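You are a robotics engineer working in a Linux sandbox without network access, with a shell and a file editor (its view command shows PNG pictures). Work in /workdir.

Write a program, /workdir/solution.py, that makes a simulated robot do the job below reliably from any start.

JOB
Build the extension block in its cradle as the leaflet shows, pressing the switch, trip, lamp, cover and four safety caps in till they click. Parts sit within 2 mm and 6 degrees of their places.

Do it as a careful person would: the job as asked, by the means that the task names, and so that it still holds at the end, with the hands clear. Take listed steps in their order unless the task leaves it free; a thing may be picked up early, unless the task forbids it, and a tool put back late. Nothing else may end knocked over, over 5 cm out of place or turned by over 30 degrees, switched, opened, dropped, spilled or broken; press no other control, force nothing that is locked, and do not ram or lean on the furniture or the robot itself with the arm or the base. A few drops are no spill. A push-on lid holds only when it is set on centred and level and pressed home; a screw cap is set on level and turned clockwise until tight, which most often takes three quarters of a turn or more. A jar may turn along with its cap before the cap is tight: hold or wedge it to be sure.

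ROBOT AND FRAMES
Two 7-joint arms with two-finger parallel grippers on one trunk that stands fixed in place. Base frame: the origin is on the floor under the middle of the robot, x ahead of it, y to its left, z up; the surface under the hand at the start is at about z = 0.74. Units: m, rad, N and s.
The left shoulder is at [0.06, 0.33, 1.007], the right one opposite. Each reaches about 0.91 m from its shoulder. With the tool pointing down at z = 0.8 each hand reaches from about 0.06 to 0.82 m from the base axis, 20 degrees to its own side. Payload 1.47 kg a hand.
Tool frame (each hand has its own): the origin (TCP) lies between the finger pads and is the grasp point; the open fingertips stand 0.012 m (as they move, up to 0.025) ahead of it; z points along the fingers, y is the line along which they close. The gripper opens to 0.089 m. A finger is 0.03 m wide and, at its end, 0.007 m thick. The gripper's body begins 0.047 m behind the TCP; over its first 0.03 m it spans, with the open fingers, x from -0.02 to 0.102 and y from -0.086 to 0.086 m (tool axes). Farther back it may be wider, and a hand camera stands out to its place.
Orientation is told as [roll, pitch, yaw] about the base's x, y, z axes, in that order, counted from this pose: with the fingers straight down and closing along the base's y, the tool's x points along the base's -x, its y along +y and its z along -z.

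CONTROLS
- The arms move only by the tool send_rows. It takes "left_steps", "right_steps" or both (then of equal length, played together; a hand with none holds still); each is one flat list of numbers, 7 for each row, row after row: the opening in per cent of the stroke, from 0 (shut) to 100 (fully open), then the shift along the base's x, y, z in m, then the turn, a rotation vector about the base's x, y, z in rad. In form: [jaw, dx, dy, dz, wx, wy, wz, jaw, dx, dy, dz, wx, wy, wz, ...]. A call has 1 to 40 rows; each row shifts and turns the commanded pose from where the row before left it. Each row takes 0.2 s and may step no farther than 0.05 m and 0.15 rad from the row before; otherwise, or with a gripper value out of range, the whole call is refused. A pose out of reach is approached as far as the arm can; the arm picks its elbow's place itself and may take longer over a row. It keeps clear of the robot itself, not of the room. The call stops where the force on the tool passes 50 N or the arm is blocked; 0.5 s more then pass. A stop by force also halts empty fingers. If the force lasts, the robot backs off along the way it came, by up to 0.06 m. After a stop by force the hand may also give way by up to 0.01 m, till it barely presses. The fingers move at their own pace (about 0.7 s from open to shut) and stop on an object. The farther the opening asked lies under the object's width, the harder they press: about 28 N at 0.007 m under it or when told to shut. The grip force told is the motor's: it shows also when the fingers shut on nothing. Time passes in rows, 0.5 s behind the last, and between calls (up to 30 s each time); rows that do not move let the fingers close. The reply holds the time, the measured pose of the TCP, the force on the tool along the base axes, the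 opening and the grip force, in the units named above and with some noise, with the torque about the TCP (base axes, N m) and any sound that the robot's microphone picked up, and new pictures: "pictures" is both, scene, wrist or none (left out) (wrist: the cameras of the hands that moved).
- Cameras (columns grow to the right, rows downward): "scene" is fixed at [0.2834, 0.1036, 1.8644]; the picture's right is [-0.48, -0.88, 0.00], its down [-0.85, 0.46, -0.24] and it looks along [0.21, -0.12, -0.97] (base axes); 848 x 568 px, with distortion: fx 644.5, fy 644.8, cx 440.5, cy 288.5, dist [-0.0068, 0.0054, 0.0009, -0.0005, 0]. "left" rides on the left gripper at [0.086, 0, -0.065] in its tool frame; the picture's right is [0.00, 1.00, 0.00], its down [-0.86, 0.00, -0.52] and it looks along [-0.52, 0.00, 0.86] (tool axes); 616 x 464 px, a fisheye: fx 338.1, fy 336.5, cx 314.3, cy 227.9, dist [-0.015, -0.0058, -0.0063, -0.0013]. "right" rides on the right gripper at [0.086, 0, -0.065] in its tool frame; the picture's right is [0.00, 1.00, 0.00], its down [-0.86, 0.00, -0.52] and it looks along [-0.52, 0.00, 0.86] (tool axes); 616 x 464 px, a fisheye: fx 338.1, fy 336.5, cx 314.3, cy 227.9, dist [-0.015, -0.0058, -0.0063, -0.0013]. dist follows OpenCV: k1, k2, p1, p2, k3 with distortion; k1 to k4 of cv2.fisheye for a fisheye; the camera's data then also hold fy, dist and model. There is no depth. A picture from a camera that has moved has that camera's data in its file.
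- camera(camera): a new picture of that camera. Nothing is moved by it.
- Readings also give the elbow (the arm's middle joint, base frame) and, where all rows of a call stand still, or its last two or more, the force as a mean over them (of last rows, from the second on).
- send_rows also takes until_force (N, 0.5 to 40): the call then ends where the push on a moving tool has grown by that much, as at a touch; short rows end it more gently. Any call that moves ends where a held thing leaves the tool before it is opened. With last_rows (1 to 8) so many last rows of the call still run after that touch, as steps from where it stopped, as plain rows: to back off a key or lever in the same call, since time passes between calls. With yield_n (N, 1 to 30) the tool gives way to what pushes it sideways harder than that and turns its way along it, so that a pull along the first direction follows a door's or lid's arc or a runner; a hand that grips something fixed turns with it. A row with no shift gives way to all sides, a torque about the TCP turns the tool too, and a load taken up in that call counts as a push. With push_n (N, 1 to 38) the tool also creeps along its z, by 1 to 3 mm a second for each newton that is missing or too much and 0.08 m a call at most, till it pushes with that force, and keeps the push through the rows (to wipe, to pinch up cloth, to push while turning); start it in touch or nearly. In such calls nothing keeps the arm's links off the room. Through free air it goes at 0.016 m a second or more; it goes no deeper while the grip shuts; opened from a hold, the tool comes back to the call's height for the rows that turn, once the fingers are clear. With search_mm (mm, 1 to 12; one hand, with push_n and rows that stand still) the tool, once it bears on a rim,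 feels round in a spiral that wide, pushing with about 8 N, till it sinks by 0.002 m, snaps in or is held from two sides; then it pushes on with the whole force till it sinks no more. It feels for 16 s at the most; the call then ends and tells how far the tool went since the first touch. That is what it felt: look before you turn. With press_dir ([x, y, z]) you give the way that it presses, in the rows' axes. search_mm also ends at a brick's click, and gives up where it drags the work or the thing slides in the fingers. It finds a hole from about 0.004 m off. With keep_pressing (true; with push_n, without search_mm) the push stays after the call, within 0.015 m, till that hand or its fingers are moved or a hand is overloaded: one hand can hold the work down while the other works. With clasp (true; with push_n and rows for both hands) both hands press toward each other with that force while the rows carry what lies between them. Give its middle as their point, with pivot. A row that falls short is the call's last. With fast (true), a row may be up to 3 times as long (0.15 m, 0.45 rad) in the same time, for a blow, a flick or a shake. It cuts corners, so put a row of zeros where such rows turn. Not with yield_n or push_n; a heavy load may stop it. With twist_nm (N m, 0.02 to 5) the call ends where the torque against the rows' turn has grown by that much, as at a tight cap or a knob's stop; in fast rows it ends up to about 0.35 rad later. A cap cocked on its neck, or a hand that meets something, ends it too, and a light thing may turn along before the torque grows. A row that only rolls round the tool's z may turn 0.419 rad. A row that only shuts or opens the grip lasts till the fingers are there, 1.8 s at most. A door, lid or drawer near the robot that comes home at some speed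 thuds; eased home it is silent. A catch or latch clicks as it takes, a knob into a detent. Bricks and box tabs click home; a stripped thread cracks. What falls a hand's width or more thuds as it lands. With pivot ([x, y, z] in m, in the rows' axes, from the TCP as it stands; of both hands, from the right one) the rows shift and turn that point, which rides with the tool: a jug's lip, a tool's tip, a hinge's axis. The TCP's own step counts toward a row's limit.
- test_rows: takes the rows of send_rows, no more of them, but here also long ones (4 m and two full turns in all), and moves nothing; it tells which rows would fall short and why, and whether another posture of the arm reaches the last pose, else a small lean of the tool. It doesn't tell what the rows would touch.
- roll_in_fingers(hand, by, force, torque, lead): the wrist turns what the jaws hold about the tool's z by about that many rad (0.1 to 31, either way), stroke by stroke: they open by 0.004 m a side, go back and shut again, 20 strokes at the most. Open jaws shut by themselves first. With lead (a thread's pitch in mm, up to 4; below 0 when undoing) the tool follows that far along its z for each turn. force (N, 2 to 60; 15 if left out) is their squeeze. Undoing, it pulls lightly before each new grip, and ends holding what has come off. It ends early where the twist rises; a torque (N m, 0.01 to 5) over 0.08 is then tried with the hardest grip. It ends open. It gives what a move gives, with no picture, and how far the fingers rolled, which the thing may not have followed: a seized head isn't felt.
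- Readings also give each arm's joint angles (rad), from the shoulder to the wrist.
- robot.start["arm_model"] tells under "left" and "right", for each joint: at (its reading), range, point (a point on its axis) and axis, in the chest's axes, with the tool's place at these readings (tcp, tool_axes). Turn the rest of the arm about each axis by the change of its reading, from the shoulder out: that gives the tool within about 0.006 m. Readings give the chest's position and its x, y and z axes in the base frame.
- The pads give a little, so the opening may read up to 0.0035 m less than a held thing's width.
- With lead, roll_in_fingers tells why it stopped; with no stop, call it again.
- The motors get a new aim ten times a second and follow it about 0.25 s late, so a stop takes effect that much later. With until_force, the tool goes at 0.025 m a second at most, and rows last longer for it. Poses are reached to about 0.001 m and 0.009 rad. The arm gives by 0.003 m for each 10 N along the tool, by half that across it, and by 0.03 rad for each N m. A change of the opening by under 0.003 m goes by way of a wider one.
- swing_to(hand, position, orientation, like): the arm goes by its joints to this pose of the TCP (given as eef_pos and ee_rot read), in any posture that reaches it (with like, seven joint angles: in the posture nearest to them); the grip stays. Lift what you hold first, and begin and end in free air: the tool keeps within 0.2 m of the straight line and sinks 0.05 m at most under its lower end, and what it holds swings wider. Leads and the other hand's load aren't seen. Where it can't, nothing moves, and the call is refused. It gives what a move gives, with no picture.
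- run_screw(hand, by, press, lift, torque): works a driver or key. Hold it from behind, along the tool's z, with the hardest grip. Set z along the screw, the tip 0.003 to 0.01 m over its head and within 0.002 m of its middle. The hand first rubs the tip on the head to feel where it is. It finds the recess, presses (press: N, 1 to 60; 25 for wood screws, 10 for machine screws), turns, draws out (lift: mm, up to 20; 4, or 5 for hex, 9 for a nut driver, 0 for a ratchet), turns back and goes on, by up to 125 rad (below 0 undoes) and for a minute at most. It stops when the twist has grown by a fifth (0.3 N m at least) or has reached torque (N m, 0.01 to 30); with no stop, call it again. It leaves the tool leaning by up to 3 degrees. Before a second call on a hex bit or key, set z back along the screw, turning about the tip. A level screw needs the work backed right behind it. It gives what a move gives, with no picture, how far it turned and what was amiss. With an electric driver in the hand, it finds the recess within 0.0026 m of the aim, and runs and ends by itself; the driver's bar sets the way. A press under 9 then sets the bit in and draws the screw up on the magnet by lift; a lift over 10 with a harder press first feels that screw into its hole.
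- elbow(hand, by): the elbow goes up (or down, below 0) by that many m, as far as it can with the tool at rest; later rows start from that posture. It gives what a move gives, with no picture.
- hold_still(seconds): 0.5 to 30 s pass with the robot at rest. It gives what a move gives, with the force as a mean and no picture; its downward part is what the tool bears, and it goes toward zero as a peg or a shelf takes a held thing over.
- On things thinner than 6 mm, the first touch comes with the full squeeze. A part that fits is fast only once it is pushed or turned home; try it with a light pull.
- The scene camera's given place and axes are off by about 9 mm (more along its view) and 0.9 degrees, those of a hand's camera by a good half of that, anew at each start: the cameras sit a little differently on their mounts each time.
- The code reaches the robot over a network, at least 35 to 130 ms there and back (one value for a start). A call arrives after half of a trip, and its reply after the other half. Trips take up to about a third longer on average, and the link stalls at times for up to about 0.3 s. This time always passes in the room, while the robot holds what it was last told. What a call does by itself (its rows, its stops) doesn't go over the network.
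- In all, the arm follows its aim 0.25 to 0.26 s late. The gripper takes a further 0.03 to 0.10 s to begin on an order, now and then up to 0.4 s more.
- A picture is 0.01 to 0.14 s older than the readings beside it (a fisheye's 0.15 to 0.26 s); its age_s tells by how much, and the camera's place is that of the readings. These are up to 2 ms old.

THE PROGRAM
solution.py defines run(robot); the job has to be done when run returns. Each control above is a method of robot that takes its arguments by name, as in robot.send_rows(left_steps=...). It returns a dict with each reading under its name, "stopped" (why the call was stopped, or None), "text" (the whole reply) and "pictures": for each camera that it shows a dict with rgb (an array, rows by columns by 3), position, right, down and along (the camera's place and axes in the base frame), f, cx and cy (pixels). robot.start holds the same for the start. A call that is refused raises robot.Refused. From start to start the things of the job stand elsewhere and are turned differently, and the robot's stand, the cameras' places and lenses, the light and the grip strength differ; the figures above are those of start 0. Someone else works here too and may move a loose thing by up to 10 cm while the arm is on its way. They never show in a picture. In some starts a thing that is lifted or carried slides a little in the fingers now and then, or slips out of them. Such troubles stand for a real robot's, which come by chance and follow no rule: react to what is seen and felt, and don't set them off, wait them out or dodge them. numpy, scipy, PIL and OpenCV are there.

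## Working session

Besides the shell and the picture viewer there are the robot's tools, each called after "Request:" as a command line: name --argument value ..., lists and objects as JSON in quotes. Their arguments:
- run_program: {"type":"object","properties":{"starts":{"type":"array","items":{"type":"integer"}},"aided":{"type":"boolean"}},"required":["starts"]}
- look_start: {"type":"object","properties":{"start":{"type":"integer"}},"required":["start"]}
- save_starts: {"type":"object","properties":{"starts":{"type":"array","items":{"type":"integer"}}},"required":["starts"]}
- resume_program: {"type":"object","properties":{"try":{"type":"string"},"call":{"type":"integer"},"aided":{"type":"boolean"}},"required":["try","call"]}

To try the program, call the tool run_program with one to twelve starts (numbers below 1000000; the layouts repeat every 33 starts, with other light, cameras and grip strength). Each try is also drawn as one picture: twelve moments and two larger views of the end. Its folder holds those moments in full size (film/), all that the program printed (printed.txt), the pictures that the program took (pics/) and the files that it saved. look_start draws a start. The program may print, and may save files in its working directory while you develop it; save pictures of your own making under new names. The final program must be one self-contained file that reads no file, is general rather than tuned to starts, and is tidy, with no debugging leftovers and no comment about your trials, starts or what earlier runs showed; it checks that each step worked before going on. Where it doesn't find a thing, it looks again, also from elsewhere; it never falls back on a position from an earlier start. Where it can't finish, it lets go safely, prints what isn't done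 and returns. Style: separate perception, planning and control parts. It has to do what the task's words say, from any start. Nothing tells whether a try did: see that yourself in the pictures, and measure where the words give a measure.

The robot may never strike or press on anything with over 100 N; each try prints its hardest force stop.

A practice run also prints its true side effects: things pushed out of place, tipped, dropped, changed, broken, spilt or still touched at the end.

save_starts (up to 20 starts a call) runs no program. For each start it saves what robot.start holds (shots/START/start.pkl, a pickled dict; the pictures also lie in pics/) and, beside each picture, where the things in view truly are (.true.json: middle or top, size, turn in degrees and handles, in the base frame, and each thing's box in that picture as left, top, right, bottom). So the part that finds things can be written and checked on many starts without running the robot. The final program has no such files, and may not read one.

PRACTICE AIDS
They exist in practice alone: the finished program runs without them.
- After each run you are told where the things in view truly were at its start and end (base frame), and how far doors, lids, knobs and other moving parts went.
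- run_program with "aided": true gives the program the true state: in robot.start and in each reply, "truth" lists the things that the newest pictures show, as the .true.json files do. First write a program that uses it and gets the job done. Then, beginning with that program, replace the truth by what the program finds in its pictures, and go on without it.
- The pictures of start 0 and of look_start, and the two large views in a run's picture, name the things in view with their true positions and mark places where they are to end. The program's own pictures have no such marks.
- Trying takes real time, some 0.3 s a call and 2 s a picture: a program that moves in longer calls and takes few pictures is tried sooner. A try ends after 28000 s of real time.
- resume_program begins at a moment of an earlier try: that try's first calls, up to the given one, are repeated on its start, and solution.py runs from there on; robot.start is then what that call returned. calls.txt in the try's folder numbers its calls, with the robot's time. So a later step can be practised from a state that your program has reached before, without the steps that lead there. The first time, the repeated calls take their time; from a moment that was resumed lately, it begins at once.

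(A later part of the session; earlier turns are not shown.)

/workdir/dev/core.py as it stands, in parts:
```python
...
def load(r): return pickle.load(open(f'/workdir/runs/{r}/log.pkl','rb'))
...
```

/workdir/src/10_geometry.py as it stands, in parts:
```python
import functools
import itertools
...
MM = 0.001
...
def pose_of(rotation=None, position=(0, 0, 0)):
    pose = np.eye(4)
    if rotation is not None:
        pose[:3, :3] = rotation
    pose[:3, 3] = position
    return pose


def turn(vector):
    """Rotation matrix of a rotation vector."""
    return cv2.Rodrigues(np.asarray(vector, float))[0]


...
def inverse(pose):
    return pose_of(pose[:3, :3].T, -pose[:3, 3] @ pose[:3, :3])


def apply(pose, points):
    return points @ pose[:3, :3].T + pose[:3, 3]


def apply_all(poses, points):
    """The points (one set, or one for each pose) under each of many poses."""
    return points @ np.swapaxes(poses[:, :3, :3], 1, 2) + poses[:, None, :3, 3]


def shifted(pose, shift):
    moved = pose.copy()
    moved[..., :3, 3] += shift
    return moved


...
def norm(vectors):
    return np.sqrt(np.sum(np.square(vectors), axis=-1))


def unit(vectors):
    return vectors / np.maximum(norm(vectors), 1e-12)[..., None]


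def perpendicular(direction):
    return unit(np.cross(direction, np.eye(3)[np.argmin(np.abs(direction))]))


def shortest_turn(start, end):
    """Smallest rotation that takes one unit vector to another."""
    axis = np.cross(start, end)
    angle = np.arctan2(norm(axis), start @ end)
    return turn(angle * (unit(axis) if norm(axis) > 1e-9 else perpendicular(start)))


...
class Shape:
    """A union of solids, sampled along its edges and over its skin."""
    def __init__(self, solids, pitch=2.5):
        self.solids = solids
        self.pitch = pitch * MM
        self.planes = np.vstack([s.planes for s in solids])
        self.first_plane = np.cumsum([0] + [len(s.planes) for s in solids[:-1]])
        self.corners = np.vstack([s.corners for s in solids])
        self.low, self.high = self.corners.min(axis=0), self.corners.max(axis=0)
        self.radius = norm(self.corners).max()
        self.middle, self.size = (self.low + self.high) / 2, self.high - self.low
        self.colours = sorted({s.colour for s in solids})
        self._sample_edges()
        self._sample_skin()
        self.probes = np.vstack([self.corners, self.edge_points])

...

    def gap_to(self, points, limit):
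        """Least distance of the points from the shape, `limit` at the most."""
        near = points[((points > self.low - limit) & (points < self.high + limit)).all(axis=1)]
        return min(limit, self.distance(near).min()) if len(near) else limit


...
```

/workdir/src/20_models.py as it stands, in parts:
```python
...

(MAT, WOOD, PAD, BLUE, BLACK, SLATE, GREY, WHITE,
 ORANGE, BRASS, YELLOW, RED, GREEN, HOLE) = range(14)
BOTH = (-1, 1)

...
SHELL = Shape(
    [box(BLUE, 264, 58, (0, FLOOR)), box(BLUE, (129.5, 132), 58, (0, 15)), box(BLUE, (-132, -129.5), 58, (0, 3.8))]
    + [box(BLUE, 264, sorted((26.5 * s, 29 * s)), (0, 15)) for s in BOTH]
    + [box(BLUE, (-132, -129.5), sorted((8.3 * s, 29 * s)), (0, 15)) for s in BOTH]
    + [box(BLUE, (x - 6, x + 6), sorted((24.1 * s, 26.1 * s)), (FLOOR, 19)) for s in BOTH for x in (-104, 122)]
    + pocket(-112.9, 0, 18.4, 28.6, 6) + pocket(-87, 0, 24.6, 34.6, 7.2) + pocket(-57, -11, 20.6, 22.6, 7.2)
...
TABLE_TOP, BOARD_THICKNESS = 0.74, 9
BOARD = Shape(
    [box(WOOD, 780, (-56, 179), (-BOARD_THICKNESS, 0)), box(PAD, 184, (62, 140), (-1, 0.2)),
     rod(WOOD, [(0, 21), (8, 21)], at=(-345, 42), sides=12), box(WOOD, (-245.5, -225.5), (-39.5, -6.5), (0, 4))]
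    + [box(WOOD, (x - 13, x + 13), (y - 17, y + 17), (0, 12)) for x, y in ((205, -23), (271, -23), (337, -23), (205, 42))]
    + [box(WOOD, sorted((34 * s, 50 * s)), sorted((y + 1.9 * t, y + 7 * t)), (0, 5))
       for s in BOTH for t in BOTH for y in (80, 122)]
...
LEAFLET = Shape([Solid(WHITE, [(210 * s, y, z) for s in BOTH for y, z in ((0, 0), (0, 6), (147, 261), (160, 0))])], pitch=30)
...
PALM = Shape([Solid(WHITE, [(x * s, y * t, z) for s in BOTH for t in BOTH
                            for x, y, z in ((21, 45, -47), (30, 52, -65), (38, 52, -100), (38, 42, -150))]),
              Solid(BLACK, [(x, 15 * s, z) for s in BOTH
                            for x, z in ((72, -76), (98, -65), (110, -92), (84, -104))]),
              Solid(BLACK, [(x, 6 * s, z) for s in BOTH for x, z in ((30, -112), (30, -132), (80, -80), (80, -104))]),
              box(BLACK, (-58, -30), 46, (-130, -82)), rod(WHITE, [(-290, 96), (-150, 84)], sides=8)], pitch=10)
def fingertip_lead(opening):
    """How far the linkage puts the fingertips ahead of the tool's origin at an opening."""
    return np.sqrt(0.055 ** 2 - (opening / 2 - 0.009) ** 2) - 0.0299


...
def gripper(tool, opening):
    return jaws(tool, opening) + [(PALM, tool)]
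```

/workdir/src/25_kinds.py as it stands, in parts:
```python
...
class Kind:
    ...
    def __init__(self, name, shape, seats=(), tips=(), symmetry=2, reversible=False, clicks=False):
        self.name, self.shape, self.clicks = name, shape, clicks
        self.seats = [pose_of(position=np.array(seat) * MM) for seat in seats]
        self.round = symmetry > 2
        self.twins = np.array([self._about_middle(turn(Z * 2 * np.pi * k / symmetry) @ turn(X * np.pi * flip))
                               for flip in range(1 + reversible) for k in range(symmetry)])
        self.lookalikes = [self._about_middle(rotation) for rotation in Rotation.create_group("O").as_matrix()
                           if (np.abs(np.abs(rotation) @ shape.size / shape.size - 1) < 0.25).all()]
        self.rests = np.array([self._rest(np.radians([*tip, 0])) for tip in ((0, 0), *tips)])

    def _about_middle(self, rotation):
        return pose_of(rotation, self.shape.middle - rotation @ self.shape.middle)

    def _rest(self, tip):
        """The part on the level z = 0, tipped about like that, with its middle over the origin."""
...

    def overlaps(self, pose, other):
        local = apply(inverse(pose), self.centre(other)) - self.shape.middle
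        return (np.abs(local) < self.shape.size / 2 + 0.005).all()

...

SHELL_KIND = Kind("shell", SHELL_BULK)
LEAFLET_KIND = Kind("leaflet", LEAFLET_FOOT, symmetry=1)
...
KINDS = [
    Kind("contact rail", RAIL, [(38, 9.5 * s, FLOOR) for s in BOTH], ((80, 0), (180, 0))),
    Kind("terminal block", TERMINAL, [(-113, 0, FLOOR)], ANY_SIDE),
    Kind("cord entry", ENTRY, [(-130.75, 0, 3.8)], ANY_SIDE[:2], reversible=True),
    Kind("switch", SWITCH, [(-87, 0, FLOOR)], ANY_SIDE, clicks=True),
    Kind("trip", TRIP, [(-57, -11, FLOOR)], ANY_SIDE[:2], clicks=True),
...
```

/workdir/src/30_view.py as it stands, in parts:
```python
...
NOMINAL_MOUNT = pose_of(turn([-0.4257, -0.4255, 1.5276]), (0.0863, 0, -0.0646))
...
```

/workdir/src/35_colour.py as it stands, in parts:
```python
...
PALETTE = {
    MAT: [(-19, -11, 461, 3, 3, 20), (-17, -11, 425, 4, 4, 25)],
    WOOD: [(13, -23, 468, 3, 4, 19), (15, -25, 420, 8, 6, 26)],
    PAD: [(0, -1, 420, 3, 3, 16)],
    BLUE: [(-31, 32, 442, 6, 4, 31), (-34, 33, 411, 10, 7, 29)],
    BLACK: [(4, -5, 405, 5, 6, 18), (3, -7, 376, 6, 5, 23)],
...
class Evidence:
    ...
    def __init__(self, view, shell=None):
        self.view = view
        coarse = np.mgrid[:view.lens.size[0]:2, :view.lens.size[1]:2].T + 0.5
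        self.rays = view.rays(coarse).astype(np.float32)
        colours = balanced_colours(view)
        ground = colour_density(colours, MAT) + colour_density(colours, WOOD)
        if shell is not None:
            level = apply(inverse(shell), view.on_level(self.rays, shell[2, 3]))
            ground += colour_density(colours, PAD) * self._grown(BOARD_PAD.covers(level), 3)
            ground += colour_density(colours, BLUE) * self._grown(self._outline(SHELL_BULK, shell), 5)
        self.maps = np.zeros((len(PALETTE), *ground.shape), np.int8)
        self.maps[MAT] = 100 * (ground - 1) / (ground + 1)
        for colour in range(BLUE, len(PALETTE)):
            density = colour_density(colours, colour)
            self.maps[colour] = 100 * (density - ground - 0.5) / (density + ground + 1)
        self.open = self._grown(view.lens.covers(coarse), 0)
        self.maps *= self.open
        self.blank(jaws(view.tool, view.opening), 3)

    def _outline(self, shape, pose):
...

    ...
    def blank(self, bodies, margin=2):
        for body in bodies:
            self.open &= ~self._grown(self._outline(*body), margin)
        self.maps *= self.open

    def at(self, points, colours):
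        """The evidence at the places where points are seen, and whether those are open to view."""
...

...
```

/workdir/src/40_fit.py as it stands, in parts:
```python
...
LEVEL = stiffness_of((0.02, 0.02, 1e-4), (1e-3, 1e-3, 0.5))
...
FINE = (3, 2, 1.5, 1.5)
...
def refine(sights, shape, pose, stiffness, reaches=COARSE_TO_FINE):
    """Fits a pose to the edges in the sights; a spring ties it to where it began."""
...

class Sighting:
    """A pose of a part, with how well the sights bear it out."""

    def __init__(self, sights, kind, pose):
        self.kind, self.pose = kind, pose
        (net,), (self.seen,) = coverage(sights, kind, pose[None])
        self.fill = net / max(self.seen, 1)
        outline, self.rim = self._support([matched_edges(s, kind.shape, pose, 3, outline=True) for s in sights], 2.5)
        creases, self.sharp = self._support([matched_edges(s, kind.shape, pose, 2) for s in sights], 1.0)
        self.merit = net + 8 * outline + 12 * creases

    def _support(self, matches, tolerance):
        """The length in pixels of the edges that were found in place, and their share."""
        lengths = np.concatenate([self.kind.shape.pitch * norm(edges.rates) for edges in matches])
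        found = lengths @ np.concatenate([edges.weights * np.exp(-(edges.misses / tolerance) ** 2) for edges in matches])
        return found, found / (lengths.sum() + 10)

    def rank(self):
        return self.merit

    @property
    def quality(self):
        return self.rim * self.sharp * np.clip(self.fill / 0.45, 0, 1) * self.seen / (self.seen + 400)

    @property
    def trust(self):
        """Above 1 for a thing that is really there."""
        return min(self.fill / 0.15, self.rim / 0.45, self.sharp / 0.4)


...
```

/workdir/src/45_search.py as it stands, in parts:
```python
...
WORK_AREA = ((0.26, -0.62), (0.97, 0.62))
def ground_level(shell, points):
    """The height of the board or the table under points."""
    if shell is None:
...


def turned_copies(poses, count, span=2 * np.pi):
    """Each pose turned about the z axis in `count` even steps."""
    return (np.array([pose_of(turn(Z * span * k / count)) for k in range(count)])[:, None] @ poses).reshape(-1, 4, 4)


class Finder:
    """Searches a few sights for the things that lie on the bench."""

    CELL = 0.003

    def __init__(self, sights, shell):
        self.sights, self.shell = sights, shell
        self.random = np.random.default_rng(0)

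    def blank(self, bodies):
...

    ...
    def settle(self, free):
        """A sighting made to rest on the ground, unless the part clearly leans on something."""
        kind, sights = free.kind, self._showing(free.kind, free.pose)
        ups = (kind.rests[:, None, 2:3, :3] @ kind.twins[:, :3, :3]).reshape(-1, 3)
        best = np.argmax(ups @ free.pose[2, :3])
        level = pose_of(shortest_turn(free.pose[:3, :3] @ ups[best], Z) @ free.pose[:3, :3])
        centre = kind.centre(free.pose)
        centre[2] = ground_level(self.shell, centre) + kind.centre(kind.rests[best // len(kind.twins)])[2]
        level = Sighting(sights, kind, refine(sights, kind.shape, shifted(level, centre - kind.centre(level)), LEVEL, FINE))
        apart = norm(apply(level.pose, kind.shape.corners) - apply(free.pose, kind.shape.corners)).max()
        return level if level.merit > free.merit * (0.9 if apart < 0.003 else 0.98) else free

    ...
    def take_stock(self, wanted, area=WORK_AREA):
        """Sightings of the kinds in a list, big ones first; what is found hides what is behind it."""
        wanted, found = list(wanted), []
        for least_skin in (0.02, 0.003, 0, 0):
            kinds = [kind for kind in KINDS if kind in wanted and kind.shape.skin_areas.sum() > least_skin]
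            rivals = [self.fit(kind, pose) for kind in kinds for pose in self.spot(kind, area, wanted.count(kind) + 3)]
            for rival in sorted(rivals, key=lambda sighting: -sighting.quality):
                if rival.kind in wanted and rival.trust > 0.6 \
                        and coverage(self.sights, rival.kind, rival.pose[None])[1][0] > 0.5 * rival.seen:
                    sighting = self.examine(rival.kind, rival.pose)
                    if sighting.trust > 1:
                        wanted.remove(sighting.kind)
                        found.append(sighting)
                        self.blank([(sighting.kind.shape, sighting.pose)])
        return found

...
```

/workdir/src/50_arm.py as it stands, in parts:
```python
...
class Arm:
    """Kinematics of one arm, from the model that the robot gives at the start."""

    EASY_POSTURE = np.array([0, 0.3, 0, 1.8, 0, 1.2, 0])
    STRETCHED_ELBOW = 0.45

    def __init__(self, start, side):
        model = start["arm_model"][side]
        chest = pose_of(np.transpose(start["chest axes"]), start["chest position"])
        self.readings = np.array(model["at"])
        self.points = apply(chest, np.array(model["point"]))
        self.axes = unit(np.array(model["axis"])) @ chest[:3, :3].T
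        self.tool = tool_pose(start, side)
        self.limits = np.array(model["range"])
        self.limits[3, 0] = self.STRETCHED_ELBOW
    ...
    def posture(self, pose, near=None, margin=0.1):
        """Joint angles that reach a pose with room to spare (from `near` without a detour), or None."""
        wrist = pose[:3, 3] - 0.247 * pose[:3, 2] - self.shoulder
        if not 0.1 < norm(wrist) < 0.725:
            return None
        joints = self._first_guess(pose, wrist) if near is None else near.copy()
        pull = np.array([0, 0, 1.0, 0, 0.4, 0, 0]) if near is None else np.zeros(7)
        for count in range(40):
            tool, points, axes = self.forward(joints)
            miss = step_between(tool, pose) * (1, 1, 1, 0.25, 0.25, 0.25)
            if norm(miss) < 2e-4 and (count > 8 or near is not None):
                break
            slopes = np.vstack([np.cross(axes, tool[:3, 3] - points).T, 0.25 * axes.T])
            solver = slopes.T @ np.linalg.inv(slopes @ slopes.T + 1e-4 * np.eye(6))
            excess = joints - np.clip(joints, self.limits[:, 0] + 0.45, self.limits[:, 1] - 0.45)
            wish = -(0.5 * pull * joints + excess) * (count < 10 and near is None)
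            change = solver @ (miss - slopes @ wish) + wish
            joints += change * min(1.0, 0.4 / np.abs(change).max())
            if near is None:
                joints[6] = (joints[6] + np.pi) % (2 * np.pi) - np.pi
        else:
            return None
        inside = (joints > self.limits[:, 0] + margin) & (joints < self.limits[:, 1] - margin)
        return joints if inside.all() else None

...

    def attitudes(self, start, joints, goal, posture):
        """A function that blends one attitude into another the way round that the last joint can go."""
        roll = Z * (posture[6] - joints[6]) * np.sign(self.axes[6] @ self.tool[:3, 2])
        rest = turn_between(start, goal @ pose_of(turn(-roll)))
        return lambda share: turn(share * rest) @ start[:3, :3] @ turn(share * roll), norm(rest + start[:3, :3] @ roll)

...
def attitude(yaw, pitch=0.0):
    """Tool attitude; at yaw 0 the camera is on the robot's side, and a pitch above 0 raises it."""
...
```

View /workdir/v/a.png

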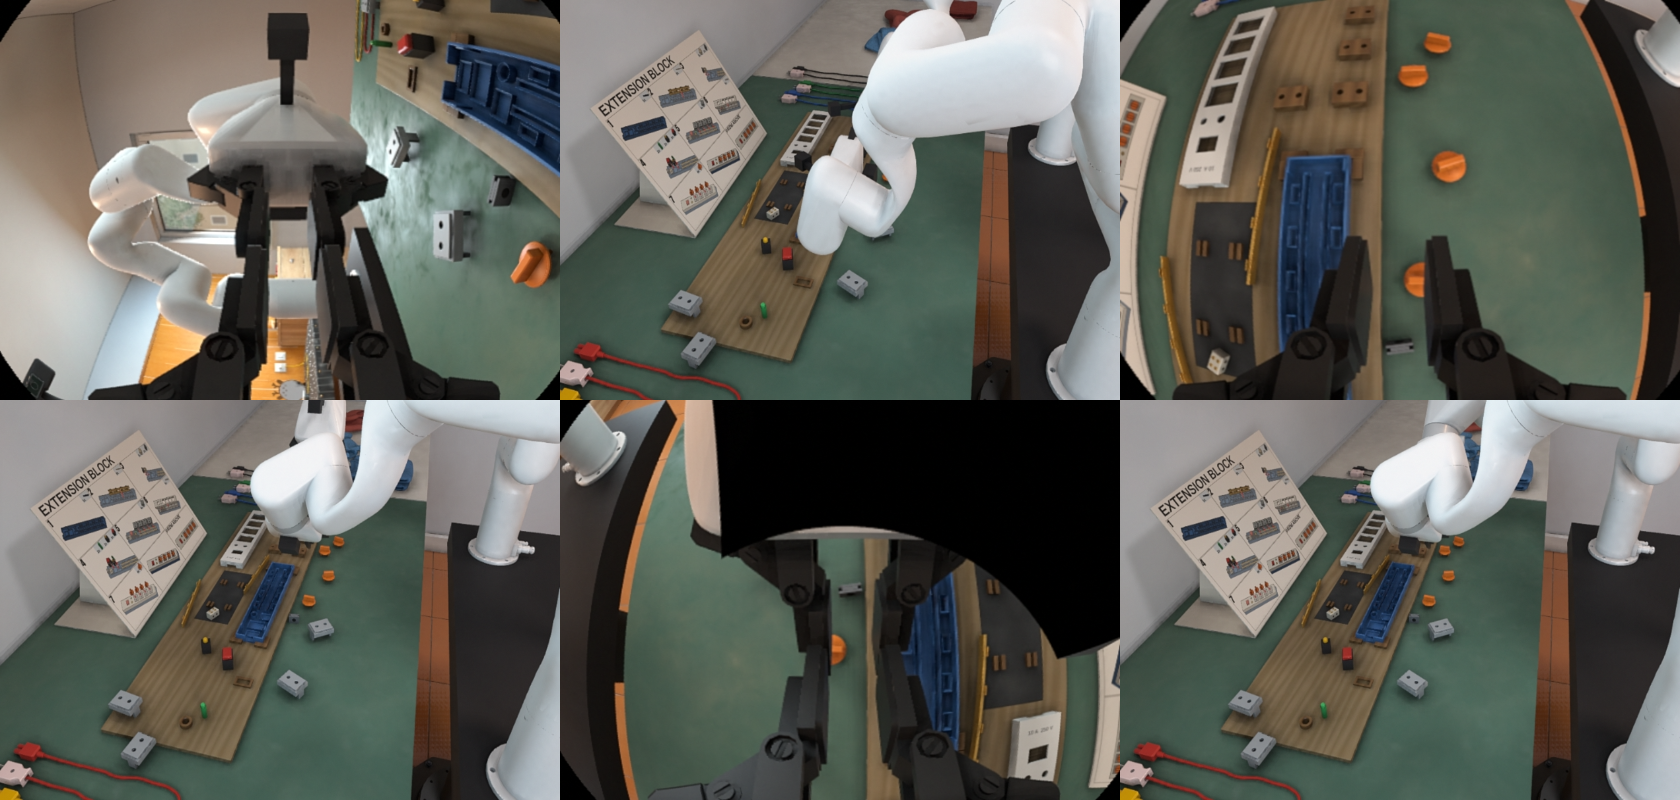

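```bash
cd /workdir; python - <<'EOF'
import re
def sub(f,a,b,n=1):
    s=open(f).read(); assert a in s,(f,a); open(f,'w').write(s.replace(a,b,n))
g='src/10_geometry.py'
s=open(g).read()
i=s.index('\n    def gap_to'); s=s[:i].rstrip()+'\n\n\n'
s=s.replace("self.probes = np.vstack([self.corners, self.edge_points])","self.cloud = np.vstack([self.corners, self.edge_points, self.skin_points])")
s=s.replace('''def apply_all(poses, points):''','''def about(point, rotation):
    """The motion that turns about a point."""
    return pose_of(rotation, point - rotation @ point)


def apply_all(poses, points):''')
s=s.replace('''def shifted(pose, shift):''','''def turned_copies(poses, count):
    """Each pose turned about the z axis in `count` even steps."""
    return (np.array([pose_of(turn(Z * 2 * np.pi * k / count)) for k in range(count)])[:, None] @ poses).reshape(-1, 4, 4)


def backed(tools, distance):
    """Tool poses drawn back along their own z."""
    return shifted(tools, -distance * tools[..., :3, 2])


def shifted(pose, shift):''')
open(g,'w').write(s)
f='src/45_search.py'
s=open(f).read()
i=s.index('def turned_copies'); j=s.index('class Finder'); s=s[:i]+s[j:]
a=s.index("        ups = (kind.rests"); b=s.index("        apart = norm")
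s=s[:a]+'''        level = shifted(kind.nearest_rest(free.pose), (*free.centre[:2], ground_level(self.shell, free.centre)))
        level = Sighting(sights, kind, refine(sights, kind.shape, level, LEVEL, FINE))
'''+s[b:]
s=s.replace("self.blank([(sighting.kind.shape, sighting.pose)])","self.blank([sighting.body])")
open(f,'w').write(s)
k='src/25_kinds.py'
sub(k,'''        self.twins = np.array([self._about_middle(turn(Z * 2 * np.pi * k / symmetry) @ turn(X * np.pi * flip))''','''        self.twins = np.array([about(shape.middle, turn(Z * 2 * np.pi * k / symmetry) @ turn(X * np.pi * flip))''')
sub(k,"[self._about_middle(rotation) for","[about(shape.middle, rotation) for")
sub(k,'''    def _about_middle(self, rotation):
        return pose_of(rotation, self.shape.middle - rotation @ self.shape.middle)

''','')
sub(k,'''    def overlaps(self''','''    def nearest_rest(self, pose):
        """The part lying over the origin in the way that is nearest to a pose."""
        rests = (self.rests[:, None] @ self.twins).reshape(-1, 4, 4)
        rest = rests[np.argmax(rests[:, 2, :3] @ pose[2, :3])]
        rotation = shortest_turn(pose[:3, :3] @ rest[2, :3], Z) @ pose[:3, :3]
        return pose_of(rotation, self.centre(rest) - rotation @ self.shape.middle)

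    def overlaps(self''')
sub(k,'''SHELL_KIND = ''','''class Part:
    """A part at a pose."""

    def __init__(self, kind, pose):
        self.kind, self.pose = kind, pose

    @property
    def body(self):
        return self.kind.shape, self.pose

    @property
    def centre(self):
        return self.kind.centre(self.pose)


SHELL_KIND = ''')
sub('src/40_fit.py','class Sighting:','class Sighting(Part):')
sub('src/40_fit.py','        self.kind, self.pose = kind, pose\n','        super().__init__(kind, pose)\n')
sub('src/20_models.py','''(MAT, WOOD, PAD, BLUE, BLACK, SLATE, GREY, WHITE,
 ORANGE, BRASS, YELLOW, RED, GREEN, HOLE) = range(14)''','''(MAT, WOOD, PAD, BLUE, BLACK, SLATE, GREY, WHITE,
 ORANGE, BRASS, YELLOW, RED, GREEN, HOLE, NOT_GROUND) = range(15)
VIVID = [ORANGE, BRASS, YELLOW, RED, GREEN]''')
c='src/35_colour.py'
sub(c,'''np.zeros((len(PALETTE), *ground.shape), np.int8)
        self.maps[MAT] = 100 * (ground - 1) / (ground + 1)
        for colour in range(BLUE, len(PALETTE)):''','''np.zeros((NOT_GROUND + 1, *ground.shape), np.int8)
        self.maps[MAT] = 100 * (ground - 1) / (ground + 1)
        self.maps[NOT_GROUND] = -self.maps[MAT]
        for colour in range(BLUE, NOT_GROUND):''')
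sub(c,'''        for body in bodies:
            self.open &= ~self._grown(self._outline(*body), margin)
        self.maps *= self.open
''','''        """Rules out where known things show, save where a vivid thing of another colour lies before them."""
        vivid = self.maps[VIVID].max(axis=0).astype(np.int16)
        for shape, pose in bodies:
            foreign = (vivid > 60) & (vivid - self.maps[shape.colours].max(axis=0) > 80)
            foreign = cv2.dilate(cv2.erode(foreign.astype(np.uint8), np.ones((3, 3))), np.ones((9, 9))) > 0
            self.open &= foreign | ~self._grown(self._outline(shape, pose), margin)
        self.maps *= self.open
''')
a='src/50_arm.py'
sub(a,'''    def attitudes(self''','''    def strain(self, tools):
        """A guess at how hard each pose is: a stretched arm, or the last joint near its stop."""
        wrists = tools[..., :3, 3] - self.WRIST * tools[..., :3, 2] - self.shoulder
        reach = norm(wrists)
        facing = np.einsum("...j,...jk->...k", wrists * (1, 1, 0), tools[..., :3, :2])
        from_stop = np.abs(np.arctan2(facing[..., 1], -facing[..., 0]))
        costs = (np.maximum(reach - 0.67, 0) / 0.04) ** 2 + 2 * np.maximum(1 - from_stop / 0.5, 0)
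        return np.where(reach < self.REACH - 0.008, costs, np.inf)

    def reaches(self, tool, *others):
        """Whether the arm takes a pose with its wrist well bent, and goes on from there to each of the others."""
        joints = self.posture(tool, margin=0.15)
        return joints is not None and abs(joints[5]) > 0.25 \\
            and all(self.posture(other, near=joints) is not None for other in others)

    def attitudes(self''')
sub(a,"    STRETCHED_ELBOW = 0.45\n","    STRETCHED_ELBOW = 0.45\n    WRIST, REACH = 0.247, 0.725\n")
sub(a,"- 0.247 * pose","- self.WRIST * pose")
sub(a,"< 0.725:","< self.REACH:")
EOF
cat > src/55_bench.py <<'EOF'
# ======================================================================================
# Planning: the bench as far as it is known, and where there is room on it
# ======================================================================================

FINGER_CLOUD = Shape(FINGER.solids, pitch=3).cloud
LEAST_SPARE = 0.004


class Bench:
    """All that has been found so far."""

    def __init__(self):
        self.shell = self.leaflet = None
        self.loose, self.seated = [], []
        self.clutter = np.empty((0, 3))

    def parts(self, but=None):
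        """The bodies of the seated and the loose parts."""
        return ([(kind.shape, self.shell @ seat) for kind, seat in self.seated]
                + [part.body for part in self.loose if part is not but])

    def relief(self, but=None, also=()):
        fixtures = (BOARD, self.shell), (SHELL, self.shell), (LEAFLET, self.leaflet)
        return Relief([body for body in fixtures if body[1] is not None] + self.parts(but) + list(also), self.clutter)

    def missing(self):
        """The kinds of the parts whose places are not known."""
        known = [kind for kind, _ in self.seated] + [part.kind for part in self.loose]
        return [kind for kind in KINDS for _ in kind.seats[known.count(kind):]]


def jaw_clouds(cloud, openings, leads):
    """Points of both fingers or knuckles in the tool frame, for each of many openings."""
    one = cloud + np.stack([0 * openings, openings / 2, leads], axis=-1)[:, None]
    return np.concatenate([one, one * (-1, -1, 1)], axis=1).astype(np.float32)


def hand_cloud(opening, load=None):
    """Points all over a gripper and what it holds, in the tool frame."""
    bodies = gripper(np.eye(4), opening) + ([load.body] if load else [])
    return np.vstack([apply(pose, shape.cloud) for shape, pose in bodies])


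class Relief:
    """The height of the bench at every millimetre, with margins of several widths round all things."""

    def __init__(self, bodies, clutter):
        self.heights = np.full(np.round(np.ptp(WORK_AREA, axis=0) / MM).astype(int), TABLE_TOP, np.float32)
        for shape, pose in bodies:
            for solid in shape.solids:
                self._add(solid, pose)
        self.tight = self._grown(1, 0.7)
        np.maximum.at(self.heights, self.cells(clutter), clutter[:, 2])
        self.snug, self.roomy, self.wide = self._grown(3, 1.2), self._grown(6, 2), self._grown(8, 6)

    def cells(self, points):
        cells = ((points[..., :2] - np.float32(WORK_AREA[0])) / MM + 0.5).astype(np.int32)
        return tuple(cells[..., k].clip(0, self.heights.shape[k] - 1) for k in range(2))

    def _add(self, solid, pose):
        rows, columns = self.cells(apply(pose, solid.corners))
        window = np.s_[rows.min():rows.max() + 1, columns.min():columns.max() + 1]
        x, y = (low + cells * MM for low, cells in zip(WORK_AREA[0], np.ogrid[window]))
        top, bottom = np.inf, -np.inf
        for a, b, c, d in solid.planes @ inverse(pose):
            if c > -1e-7:
                top = np.minimum(top, -(a * x + b * y + d) / max(c, 1e-7))
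            else:
                bottom = np.maximum(bottom, -(a * x + b * y + d) / c)
        self.heights[window] = np.maximum(self.heights[window], np.where(top >= bottom, top, 0))

    def _grown(self, aside, above):
        return cv2.dilate(self.heights, np.ones((2 * aside + 1, 2 * aside + 1), np.uint8)) + np.float32(above * MM)

    def _depths(self, tools, clouds, *layers):
        """How far the clouds at each pose reach down into each layer."""
        points = apply_all(tools.astype(np.float32), clouds.astype(np.float32))
        cells = self.cells(points)
        return [(layer[cells] - points[..., 2]).max(axis=1) for layer in layers]

    def lift(self, tools, cloud, aside=25, above=15):
        """How much higher each pose has to be for a cloud to pass well clear of everything."""
        return self._depths(tools, cloud, self._grown(aside, above))[0]

    def crowding(self, tools, widths, spare=LEAST_SPARE):
        """How tight the room is at each pose for jaws that open so much wider; infinite where they would touch."""
        costs = np.zeros(len(tools))
        openings = widths + spare
        leads = np.maximum(fingertip_lead(widths), fingertip_lead(openings))
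        for finger, knuckle, palm in ((FINGER.corners, KNUCKLE.corners, PALM.corners), (FINGER_CLOUD, KNUCKLE.cloud, PALM.cloud)):
            free = np.flatnonzero(np.isfinite(costs))
            for some in np.array_split(free, len(free) * len(finger) // 50000 + 1):
                fingers, knuckles = (jaw_clouds(cloud, openings[some], leads[some]) for cloud in (finger, knuckle))
                tight, snug, roomy = self._depths(tools[some], fingers, self.tight, self.snug, self.roomy)
                (knuckles,), (body,) = (self._depths(tools[some], cloud, self.wide) for cloud in (knuckles, palm))
                costs[some] = np.where(np.max([tight, knuckles, body], axis=0) > 0, np.inf, 1.5 * (snug > 0) + 0.7 * (roomy > 0))
        return costs

    def free_spots(self, kind, rest, near):
        """For each of a dozen headings, the roomiest pose on the mat near a point."""
        room = MM * cv2.distanceTransform((self.heights < TABLE_TOP + MM).astype(np.uint8), cv2.DIST_L2, 3)
        places = np.mgrid[0.34:0.5:0.015, -0.3:0.3:0.015, TABLE_TOP:1].reshape(3, -1).T
        spots = []
        for pose in turned_copies(rest, 12):
            rooms = room[self.cells(apply(pose, kind.shape.cloud[::5]) + places[:, None])].min(axis=1)
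            best = np.argmax(np.minimum(rooms, 0.06) - 0.15 * norm(places[:, :2] - near) - (rooms < 0.012))
            if rooms[best] >= 0.012:
                spots.append(shifted(pose, places[best]))
        return spots


EOF
cat > src/60_grasps.py <<'EOF'
# ======================================================================================
# Planning: ways to hold a part
# ======================================================================================

STROKE = 0.089
STANDOFF = 0.035


class Grasps:
    """Tool poses in a part's frame, each with the width between the pads and the weakness of the hold."""

    def __init__(self, rows):
        self.poses, self.widths, self.weakness = map(np.array, zip(*rows))

    def boxes(self, chosen):
        """Middles and half sizes of boxes round all that the open gripper sweeps as it comes in."""
        openings = self.widths[chosen] + 2 * LEAST_SPARE
        shift = np.stack([0 * openings, openings / 2, fingertip_lead(self.widths[chosen])], axis=-1)
        corners = [(np.array([shape.low, shape.high]) + shift[:, None]) * (1, side, 1)
                   for shape in (FINGER, KNUCKLE) for side in BOTH]
        corners += [np.array([s.corners.min(axis=0), s.corners.max(axis=0)]) + 0 * shift[:, None] for s in PALM.solids]
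        corners = np.stack(corners, axis=1)
        corners[:, :, 0, 2] -= STANDOFF
        return corners.mean(axis=2), np.ptp(corners, axis=2) / 2

    def gaps(self, first, second):
        """The least gap between two grippers, for pairs of grasps."""
        poses, boxes, gaps = (self.poses[first], self.poses[second]), (self.boxes(first), self.boxes(second)), []
        for k in range(2):
            relative = np.linalg.solve(poses[k], poses[1 - k])
            middles = apply_all(relative, boxes[1 - k][0])
            halves = boxes[1 - k][1] @ np.abs(np.swapaxes(relative[:, :3, :3], 1, 2))
            own_middles, own_halves = (values[:, :, None] for values in boxes[k])
            gaps.append((np.abs(own_middles - middles[:, None]) - own_halves - halves[:, None]).max(axis=-1))
        return np.maximum(gaps[0], np.swapaxes(gaps[1], 1, 2)).min(axis=(1, 2))


def pinches(points, offset):
    """The sound pinches of points (tool axes, from the part's middle) with the pads' middle at that x."""
    half_pad = FINGER.solids[0].corners[:, 0].max()
    near = points[np.abs(points[:, 0] - offset) < half_pad + 0.0025]
    if len(near) == 0:
        return
    for tip in near[:, 2].min() + np.array([3, 4, 5, 6, 7, 8, 10, 12, 14, 16, 18, 21, 24, 28]) * MM:
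        if tip > min(near[:, 2].max() + 0.003, points[:, 2].min() + 0.06):
            break
        between = near[near[:, 2] < tip + 0.0015]
        faces = between[:, 1].min(), between[:, 1].max()
        padded = between[(between[:, 2] < tip) & (np.abs(between[:, 0] - offset) < half_pad)]
        contacts = [padded[np.abs(padded[:, 1] - face) < 0.45 * MM, ::2] for face in faces]
        if min(map(len, contacts)) == 0 or faces[1] - faces[0] > STROKE - 0.012:
            continue
        low = np.maximum(*(contact.min(axis=0) for contact in contacts))
        high = np.minimum(*(contact.max(axis=0) for contact in contacts))
        overlaps = np.array([min(offset + half_pad - low[0], high[0] - offset + half_pad), tip - low[1]])
        if (high > low - MM).all() and (overlaps > (0.003, 0.002)).all():
            middle = (low + high) / 2
            yield tip, faces, (0.008 / max(norm(high - low), 0.004) + np.sum((0.004 / overlaps) ** 2)
                               + norm(middle) / 0.04 + abs(middle[0] - offset) / 0.02)


@functools.cache
def grasps_of(kind):
    """Pinches across each axis of a part, from every side, with the camera either way round."""
    shape, rows = kind.shape, []
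    for closing, angle in itertools.product((X, Y, Z), np.arange(24) * np.pi / 12):
        ahead = turn(closing * angle) @ perpendicular(closing)
        axes = pose_of(np.transpose([np.cross(closing, ahead), closing, ahead]), shape.middle)
        points = apply(inverse(axes), shape.cloud)
        step = 0.01 if np.ptp(points[:, 0]) > 0.08 else 0.004
        count = int((np.abs(points[:, 0]).max() + 0.011) / step)
        for offset in np.arange(-count, count + 1) * step:
            for tip, (left, right), weakness in pinches(points, offset):
                origin = offset, (left + right) / 2, tip - fingertip_lead(right - left)
                rows += [(axes @ pose_of(np.diag([s, s, 1.0]), origin), right - left, weakness) for s in BOTH]
    return Grasps(rows)


EOF
cat > dev/p0.py <<'EOF'
exec(open('/workdir/dev/core.py').read())
for k in KINDS:
    t=time.time(); g=grasps_of(k); d=time.time()-t
    v=np.flatnonzero(g.poses[:,2,2]<-0.99); v=v[np.argsort(g.weakness[v])][:6:2]
    print(k.name,len(g.widths),round(d,1),[(g.poses[i,:3,1].round().tolist(),(apply(g.poses[i],Z*fingertip_lead(g.widths[i]))*1000).round(1).tolist(),round(g.widths[i]*1000,1),round(g.weakness[i],2)) for i in v])
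print(len(FINGER_CLOUD),len(KNUCKLE.cloud),len(PALM.cloud))
EOF
python dev/p0.py | sed 's/np.float64//g'
```

```text
contact rail 8508 2.2 [([0.0, 1.0, 0.0], [20.0, 0.0, -2.0], (6.0), (1.3)), ([0.0, 1.0, 0.0], [-20.0, 0.0, -2.0], (6.0), (1.3)), ([0.0, 1.0, 0.0], [-20.0, 0.0, 0.0], (6.0), (1.32))]
terminal block 15558 3.5 [([1.0, 0.0, 0.0], [0.0, -0.0, -2.0], (14.3), (0.4)), ([1.0, 0.0, 0.0], [0.0, -0.0, 0.0], (14.3), (0.43)), ([1.0, 0.0, 0.0], [0.0, -0.0, 2.0], (14.3), (0.49))]
cord entry 16630 3.4 [([1.0, 0.0, 0.0], [0.0, -0.0, -0.6], (8.7), (0.36)), ([1.0, 0.0, 0.0], [0.0, -0.0, 1.4], (8.7), (0.43)), ([1.0, 0.0, 0.0], [0.0, -0.0, 3.4], (8.7), (0.49))]
switch 19856 4.5 [([-1.0, 0.0, 0.0], [0.0, -0.0, 3.7], (19.6), (0.33)), ([-1.0, 0.0, 0.0], [0.0, -0.0, 7.7], (19.6), (0.35)), ([0.0, 1.0, 0.0], [0.0, 0.0, 3.7], (29.6), (0.38))]
trip 16172 3.7 [([1.0, 0.0, 0.0], [0.0, -0.0, 4.0], (15.6), (0.4)), ([0.0, -1.0, 0.0], [0.0, 0.0, 4.0], (17.6), (0.42)), ([-1.0, 0.0, 0.0], [0.0, -0.0, 8.0], (15.6), (0.44))]
lamp 10528 2.6 [([1.0, 0.0, 0.0], [0.0, -0.0, 3.4], (9.1), (0.51)), ([0.0, 1.0, 0.0], [0.0, 0.0, 3.4], (9.1), (0.51)), ([0.0, 1.0, 0.0], [0.0, 0.0, 7.4], (9.1), (0.62))]
outlet insert 20672 4.9 [([0.0, -1.0, 0.0], [0.0, 0.0, 0.0], (45.2), (0.49)), ([0.0, -1.0, 0.0], [0.0, 0.0, 4.0], (45.2), (0.5)), ([1.0, 0.0, 0.0], [0.0, 4.0, 0.0], (34.1), (0.51))]
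cover 16046 5.0 [([0.0, 1.0, 0.0], [0.0, 0.0, -2.4], (58.4), (0.39)), ([0.0, 1.0, 0.0], [0.0, 0.0, -0.4], (58.4), (0.41)), ([0.0, 1.0, 0.0], [0.0, 0.0, 1.6], (58.4), (0.46))]
safety cap 11168 3.9 [([1.0, 0.0, 0.0], [0.0, 0.0, 15.0], (6.8), (0.69)), ([1.0, 0.0, 0.0], [0.0, 0.0, 17.0], (6.8), (0.81)), ([-1.0, 0.0, 0.0], [0.0, -4.0, 15.0], (6.8), (0.86))]
802 292 1668
```

```bash
cd /workdir; sed -i 's/else 0.004$/else 0.006/; s/near\[:, 2\].max() + 0.003/near[:, 2].max() + 0.001/; s/\[3, 4, 5, 6, 7, 8, 10, 12, 14, 16, 18, 21, 24, 28\]/[3, 4, 5, 6.5, 8, 10, 12, 14, 17, 20, 24]/' src/60_grasps.py
cat > src/65_plans.py <<'EOF'
# ======================================================================================
# Planning: how a part gets from where it lies to its seat
# ======================================================================================

Stance = collections.namedtuple("Stance", "hand pose tool width")
Stance.__doc__ = "Which hand holds a part, the poses of the part and of the tool, and the width between the pads."
Plan = collections.namedtuple("Plan", "cost pick handover place seats")

REGRASP_COST, HANDOVER_COST, SAME_REST_COST = 4, 5, 15
MEETING_PLACE = np.array([0.44, 0, 0.87])
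WITHDRAWAL = 0.11


def resembles(tools, other):
    """Which tool poses differ little from another."""
    return (norm(tools[..., :3, 3] - other[:3, 3]) < 0.025) & (np.sum(tools[..., :3, :3] * other[:3, :3], axis=(-1, -2)) > 2.85)


class Station:
    """Where a part is taken up or set down: what that costs for each hand, pose of the part, and grasp."""

    def __init__(self, planner, relief, grasps, poses, easy_tilt, extra=0.0):
        self.arms, self.grasps, self.poses = planner.arms, grasps, np.array(poses)
        tilts = np.arccos(np.clip(-self.poses[:, 2, :3] @ grasps.poses[:, :3, 2].T, -1, 1))
        self.pose_of, self.grasp_of = np.nonzero(tilts < min(1.1, 2.2 * easy_tilt))
        self.tools = self.poses[self.pose_of] @ grasps.poses[self.grasp_of]
        self.costs = np.array([arm.strain(self.tools) for arm in self.arms])
        self.costs += ((tilts / easy_tilt) ** 2 + np.reshape(extra, (-1, 1)))[self.pose_of, self.grasp_of]
        near = np.isfinite(self.costs).any(axis=0)
        self.costs[:, near] += relief.crowding(self.tools[near], grasps.widths[self.grasp_of[near]])
        for hand, tool in planner.failures:
            self.costs[hand, resembles(self.tools, tool)] += 2

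    def by_grasp(self):
        """The least cost for each hand and grasp."""
        least = np.full((len(self.arms), len(self.grasps.widths)), np.inf)
        for hand, costs in enumerate(self.costs):
            np.minimum.at(least[hand], self.grasp_of, costs)
        return least

    def stance(self, hand, grasp):
        """The best stance with a grasp that the arm can really take; those that it cannot are struck out."""
        options = np.flatnonzero(self.grasp_of == grasp)
        best = options[np.argmin(self.costs[hand, options])]
        tool = self.tools[best]
        if np.isfinite(self.costs[hand, best]):
            if self.arms[hand].reaches(tool, backed(tool, STANDOFF), shifted(tool, 0.08 * Z)):
                return Stance(hand, self.poses[self.pose_of[best]], tool, self.grasps.widths[grasp])
            self.costs[hand, resembles(self.tools, tool)] = np.inf
        return None


def cheapest(stations, hands=(0, 1)):
    """The cheapest way for one hand to serve all the stations with one grasp: its cost and its stances."""
    for _ in range(60):
        totals = (stations[0].grasps.weakness + sum(station.by_grasp() for station in stations))[list(hands)]
        hand, grasp = np.unravel_index(np.argmin(totals), totals.shape)
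        if np.isinf(totals[hand, grasp]):
            break
        stances = [station.stance(hands[hand], grasp) for station in stations]
        if all(stances):
            return totals[hand, grasp], stances
    return np.inf, [None] * len(stations)


class Planner:
    """Chooses hands, grasps and the places in between."""

    def __init__(self, bench, arms):
        self.bench, self.arms = bench, arms
        self.failures = []

    def _source(self, part, relief):
        """A thin part that lies a little askew may also be pinched as if it lay square."""
        kind, poses, extra = part.kind, [], []
        for pose in part.pose @ kind.twins[:3 if kind.round else 1]:
            poses.append(pose)
            extra.append(0)
            for axis in pose[:3, :3].T[np.abs(pose[2, :3]) < 0.45]:
                square = about(part.centre, shortest_turn(axis, unit(axis * (1, 1, 0)))) @ pose
                if 0.3 * MM < norm(apply(square, kind.shape.corners) - apply(pose, kind.shape.corners)).max() < 0.0035:
                    poses.append(square)
                    extra.append(0.5)
        return Station(self, relief, grasps_of(kind), poses, 0.6, extra)

    def _mat(self, kind, rest, near, relief):
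        spots = relief.free_spots(kind, rest, near)
        return Station(self, relief, grasps_of(kind), np.reshape(spots, (-1, 4, 4)), 0.6)

    def _direct(self, source, target, extra, seats):
        cost, (pick, place) = cheapest([source, target])
        return Plan(cost + extra, pick, None, place, seats)

    def _handed_over(self, source, target, extra, seats, bound):
        """The best plan under a bound in which one hand takes the part up and the other sets it down."""
        grasps, best = source.grasps, Plan(bound, None, None, None, seats)
        for giver, taker in ((0, 1), (1, 0)):
            costs = [grasps.weakness + station.by_grasp()[hand] for station, hand in ((source, giver), (target, taker))]
            first, second = (np.argsort(cost)[:800] for cost in costs)
            totals = (costs[0][first, None] + costs[1][second] + extra + HANDOVER_COST).ravel()
            pairs = np.argsort(totals)[:min(np.sum(totals < best.cost), 150000)]
            pairs = np.array([first[pairs // len(second)], second[pairs % len(second)], pairs])
            apart = (pair for some in np.array_split(pairs, pairs.shape[1] // 2000 + 1, axis=1)
                     for pair in some.T[grasps.gaps(*some[:2]) > 0.003])
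            for given, taken, pair in itertools.islice(apart, 300):
                pick, place = source.stance(giver, given), target.stance(taker, taken)
                handover = pick and place and self._meeting(pick, place)
                if handover:
                    best = Plan(totals[pair], pick, handover, place, seats)
                    break
        return best if best.pick else best._replace(cost=np.inf)

    def _meeting(self, pick, place):
        """Stances in the air for the two grasps: each hand on its own side, the taker's camera looking down."""
        grasps = np.array([inverse(stance.pose) @ stance.tool for stance in (pick, place)])
        wrists = backed(grasps, Arm.WRIST)[:, :3, 3]
        level = shortest_turn(unit(wrists[0] - wrists[1]) * (place.hand - pick.hand), Y)
        middle = grasps[:, :3, 3].mean(axis=0)
        rotations = [turn(X * lean) @ turn(Y * roll) @ level for lean in (0, -0.35, 0.35) for roll in np.arange(16) * np.pi / 8]
        poses = np.array([pose_of(rotation, MEETING_PLACE - rotation @ middle) for rotation in rotations])
        tools = poses[:, None] @ grasps
        costs = (tools[:, 1] @ NOMINAL_MOUNT)[:, 2, 2] + np.sum(np.square(1 + tools[:, :, 2, 2]), axis=1)
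        costs += sum(self.arms[stance.hand].strain(tools[:, k]) for k, stance in enumerate((pick, place)))
        relief = self.bench.relief()
        lifts = np.max([relief.lift(tools[:, k], hand_cloud(STROKE)) for k in range(2)] + [0 * costs], axis=0)
        for best in np.argsort(costs + 10 * lifts)[:12]:
            pose = shifted(poses[best], lifts[best] * Z)
            stances = [Stance(stance.hand, pose, pose @ grasp, stance.width) for stance, grasp in zip((pick, place), grasps)]
            if all(self.arms[s.hand].reaches(s.tool, backed(s.tool, WITHDRAWAL)) for s in stances):
                return stances
        return None

    def seat(self, kind, seat, relief):
        return Station(self, relief, grasps_of(kind), self.bench.shell @ seat @ kind.twins, 0.38)

    def plan(self, part, seat):
        """The best next move of a part: into its seat, or else to a place from where it gets there."""
        kind, relief = part.kind, self.bench.relief(but=part)
        source, target = self._source(part, relief), self.seat(kind, seat, relief)
        plans = [self._direct(source, target, 0, True)]
        if plans[0].cost > REGRASP_COST + 3:
            near = (self.bench.shell @ seat)[:2, 3] * (1, 0.5)
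            upright = self._mat(kind, kind.rests[0], near, relief)
            extra = REGRASP_COST + cheapest([target])[0]
            plans.append(self._direct(source, upright, extra, False))
            plans.append(self._handed_over(source, target, 0, True, min(plan.cost for plan in plans)))
            plans.append(self._handed_over(source, upright, extra, False, min(plan.cost for plan in plans)))
            if min(plan.cost for plan in plans) > SAME_REST_COST + extra:
                plans.append(self._direct(source, self._mat(kind, kind.nearest_rest(part.pose), near, relief), SAME_REST_COST + extra, False))
        best = min(plans, key=lambda plan: plan.cost)
        return best if np.isfinite(best.cost) else None

    def clearing(self, part):
        """A plan that takes a part out of the way, to the mat."""
        relief = self.bench.relief(but=part)
        mat = self._mat(part.kind, part.kind.nearest_rest(part.pose), part.centre[:2], self.bench.relief())
        plan = self._direct(self._source(part, relief), mat, 0, False)
        return plan if plan.pick else None

    def release(self, hand, load, width):
        """A stance in which a hand can lay what it holds on the mat."""
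        relief, kind = self.bench.relief(), load.kind
        rests = (kind.rests[:, None] @ kind.twins[::max(1, len(kind.twins) // 4)]).reshape(-1, 4, 4)
        spots = [spot for rest in rests for spot in relief.free_spots(kind, rest, MEETING_PLACE[:2])]
        poses = [shifted(spot, Z * drop) for drop in (0, 0.004) for spot in spots]
        extra = [2 - pose[2, 2] + 2 * (k >= len(spots)) for k, pose in enumerate(poses)]
        grasp = Grasps([(inverse(load.pose), width, 0)])
        return cheapest([Station(self, relief, grasp, np.reshape(poses, (-1, 4, 4)), 0.6, extra)], (hand,))[1][0]

    def pressing(self, point):
        """A stance in which shut fingers press down on a point of what is seated."""
        grasp = Grasps([(pose_of(attitude(0, pitch), attitude(0, pitch)[:, 2] * -fingertip_lead(0)), 0, 0) for pitch in (0,)])
        poses = shifted(turned_copies(self.bench.shell * np.r_[1, 1, 1, 0] + np.diag([0, 0, 0, 1]), 12), point + 0.003 * Z)
        return cheapest([Station(self, self.bench.relief(), grasp, poses, 0.6)])[1][0]


EOF
sed -i 's/^import functools/import collections\nimport functools/' src/10_geometry.py
sed -i '/^STROKE = 0.089$/,+2d' src/70_hand.py
cat > dev/p1.py <<'EOF'
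exec(open('/workdir/dev/core.py').read())
BYNAME={k.name:k for k in KINDS}
def desc(s,kind):
    g=inverse(s.pose)@s.tool; tip=apply(g,Z*fingertip_lead(s.width))*1000
    return '%s t%.0f c%s tip%s'%('LR'[s.hand],np.degrees(np.arccos(-s.tool[2,2])),'xyz'[np.argmax(abs(g[:3,1]))],tip.round().astype(int).tolist())
def pdesc(p,kind):
    if p is None: return 'NONE'
    return '%.1f %s %s-> %s %s'%(p.cost,desc(p.pick,kind),'H(%.0f,%.0f z%.2f) '%(*[np.degrees(np.arccos(-s.tool[2,2])) for s in p.handover],p.handover[0].pose[2,3]) if p.handover else '',desc(p.place,kind) if p.handover else 't%.0f'%np.degrees(np.arccos(-p.place.tool[2,2])),'SEAT' if p.seats else 'mat%s'%p.place.pose[:2,3].round(2))
if __name__=='__main__':
  for r in sys.argv[1:]:
    B,leaf,S=pickle.load(open(f'/workdir/v/stock_{r}.pkl','rb')); n=int(r.split('start')[1])
    st=pickle.load(open(f'/workdir/shots/{n}/start.pkl','rb'))
    bench=Bench(); bench.shell=B; bench.leaflet=leaf; bench.loose=[Part(BYNAME[k],p) for k,p in S]
    pl=Planner(bench,[Arm(st,s) for s in ('left','right')]); print('==',r); T0=time.time()
    for kind in KINDS:
        for seat in kind.seats:
            c=[p for p in bench.loose if p.kind is kind]
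            if not c: continue
            part=max(c,key=lambda p:p.centre[1]); out=[]
            head='%s %s up%.0f'%(kind.name.split()[-1],part.centre[:2].round(2),np.degrees(np.arccos(part.pose[2,2])))
            t=time.time()
            for i in range(4):
                p=pl.plan(part,seat); out.append(pdesc(p,kind))
                if p is None or p.seats: break
                part.pose=p.place.pose
            if len(out)>1 or p is None or p.cost>float(os.environ.get('MIN',0)): print(head,'%.0fs'%(time.time()-t),' | '.join(out))
            bench.loose.remove(part); bench.seated.append((kind,seat))
    print('total',round(time.time()-T0))
EOF
python dev/p1.py 009_start0
```

```text
== 009_start0
rail [0.4  0.04] up4 3s 2.6 L t4 cy tip[20, 0, 9] -> t0 SEAT
rail [ 0.73 -0.11] up72 8s 16.8 R t29 cz tip[15, -6, 7] H(49,44 z0.85) -> L t0 cy tip[-20, 0, 10] SEAT
block [0.74 0.22] up0 3s 3.9 L t0 cy tip[6, 0, 8] -> t0 SEAT
entry [0.65 0.19] up0 4s 2.3 L t0 cx tip[0, 0, 13] -> t0 SEAT
switch [0.68 0.04] up0 5s 0.7 L t0 cx tip[0, 0, 15] -> t0 SEAT
trip [0.64 0.14] up0 4s 1.1 L t0 cy tip[6, 0, 15] -> t0 SEAT
lamp [0.47 0.4 ] up0 5s 3.2 L t15 cy tip[-12, 0, 18] -> t15 SEAT
insert [0.7  0.29] up0 5s 0.7 L t0 cy tip[0, 0, 16] -> t0 SEAT
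insert [0.34 0.13] up2 5s 0.7 L t2 cy tip[0, 0, 16] -> t0 SEAT
insert [0.62 0.08] up0 2s 0.7 L t0 cy tip[0, 0, 16] -> t0 SEAT
insert [ 0.44 -0.02] up0 2s 1.3 R t0 cy tip[0, 0, 20] -> t0 SEAT
cover [ 0.67 -0.33] up0 6s 0.6 R t0 cy tip[0, 0, 4] -> t0 SEAT
cap [ 0.6  -0.05] up0 4s 0.7 L t0 cx tip[0, 0, 15] -> t0 SEAT
cap [ 0.66 -0.09] up0 2s 0.7 R t0 cx tip[0, 0, 15] -> t0 SEAT
cap [ 0.44 -0.2 ] up0 2s 0.7 L t0 cx tip[0, 0, 15] -> t0 SEAT
cap [ 0.44 -0.42] up0 2s 0.7 R t0 cx tip[0, 0, 15] -> t0 SEAT
total 62
```

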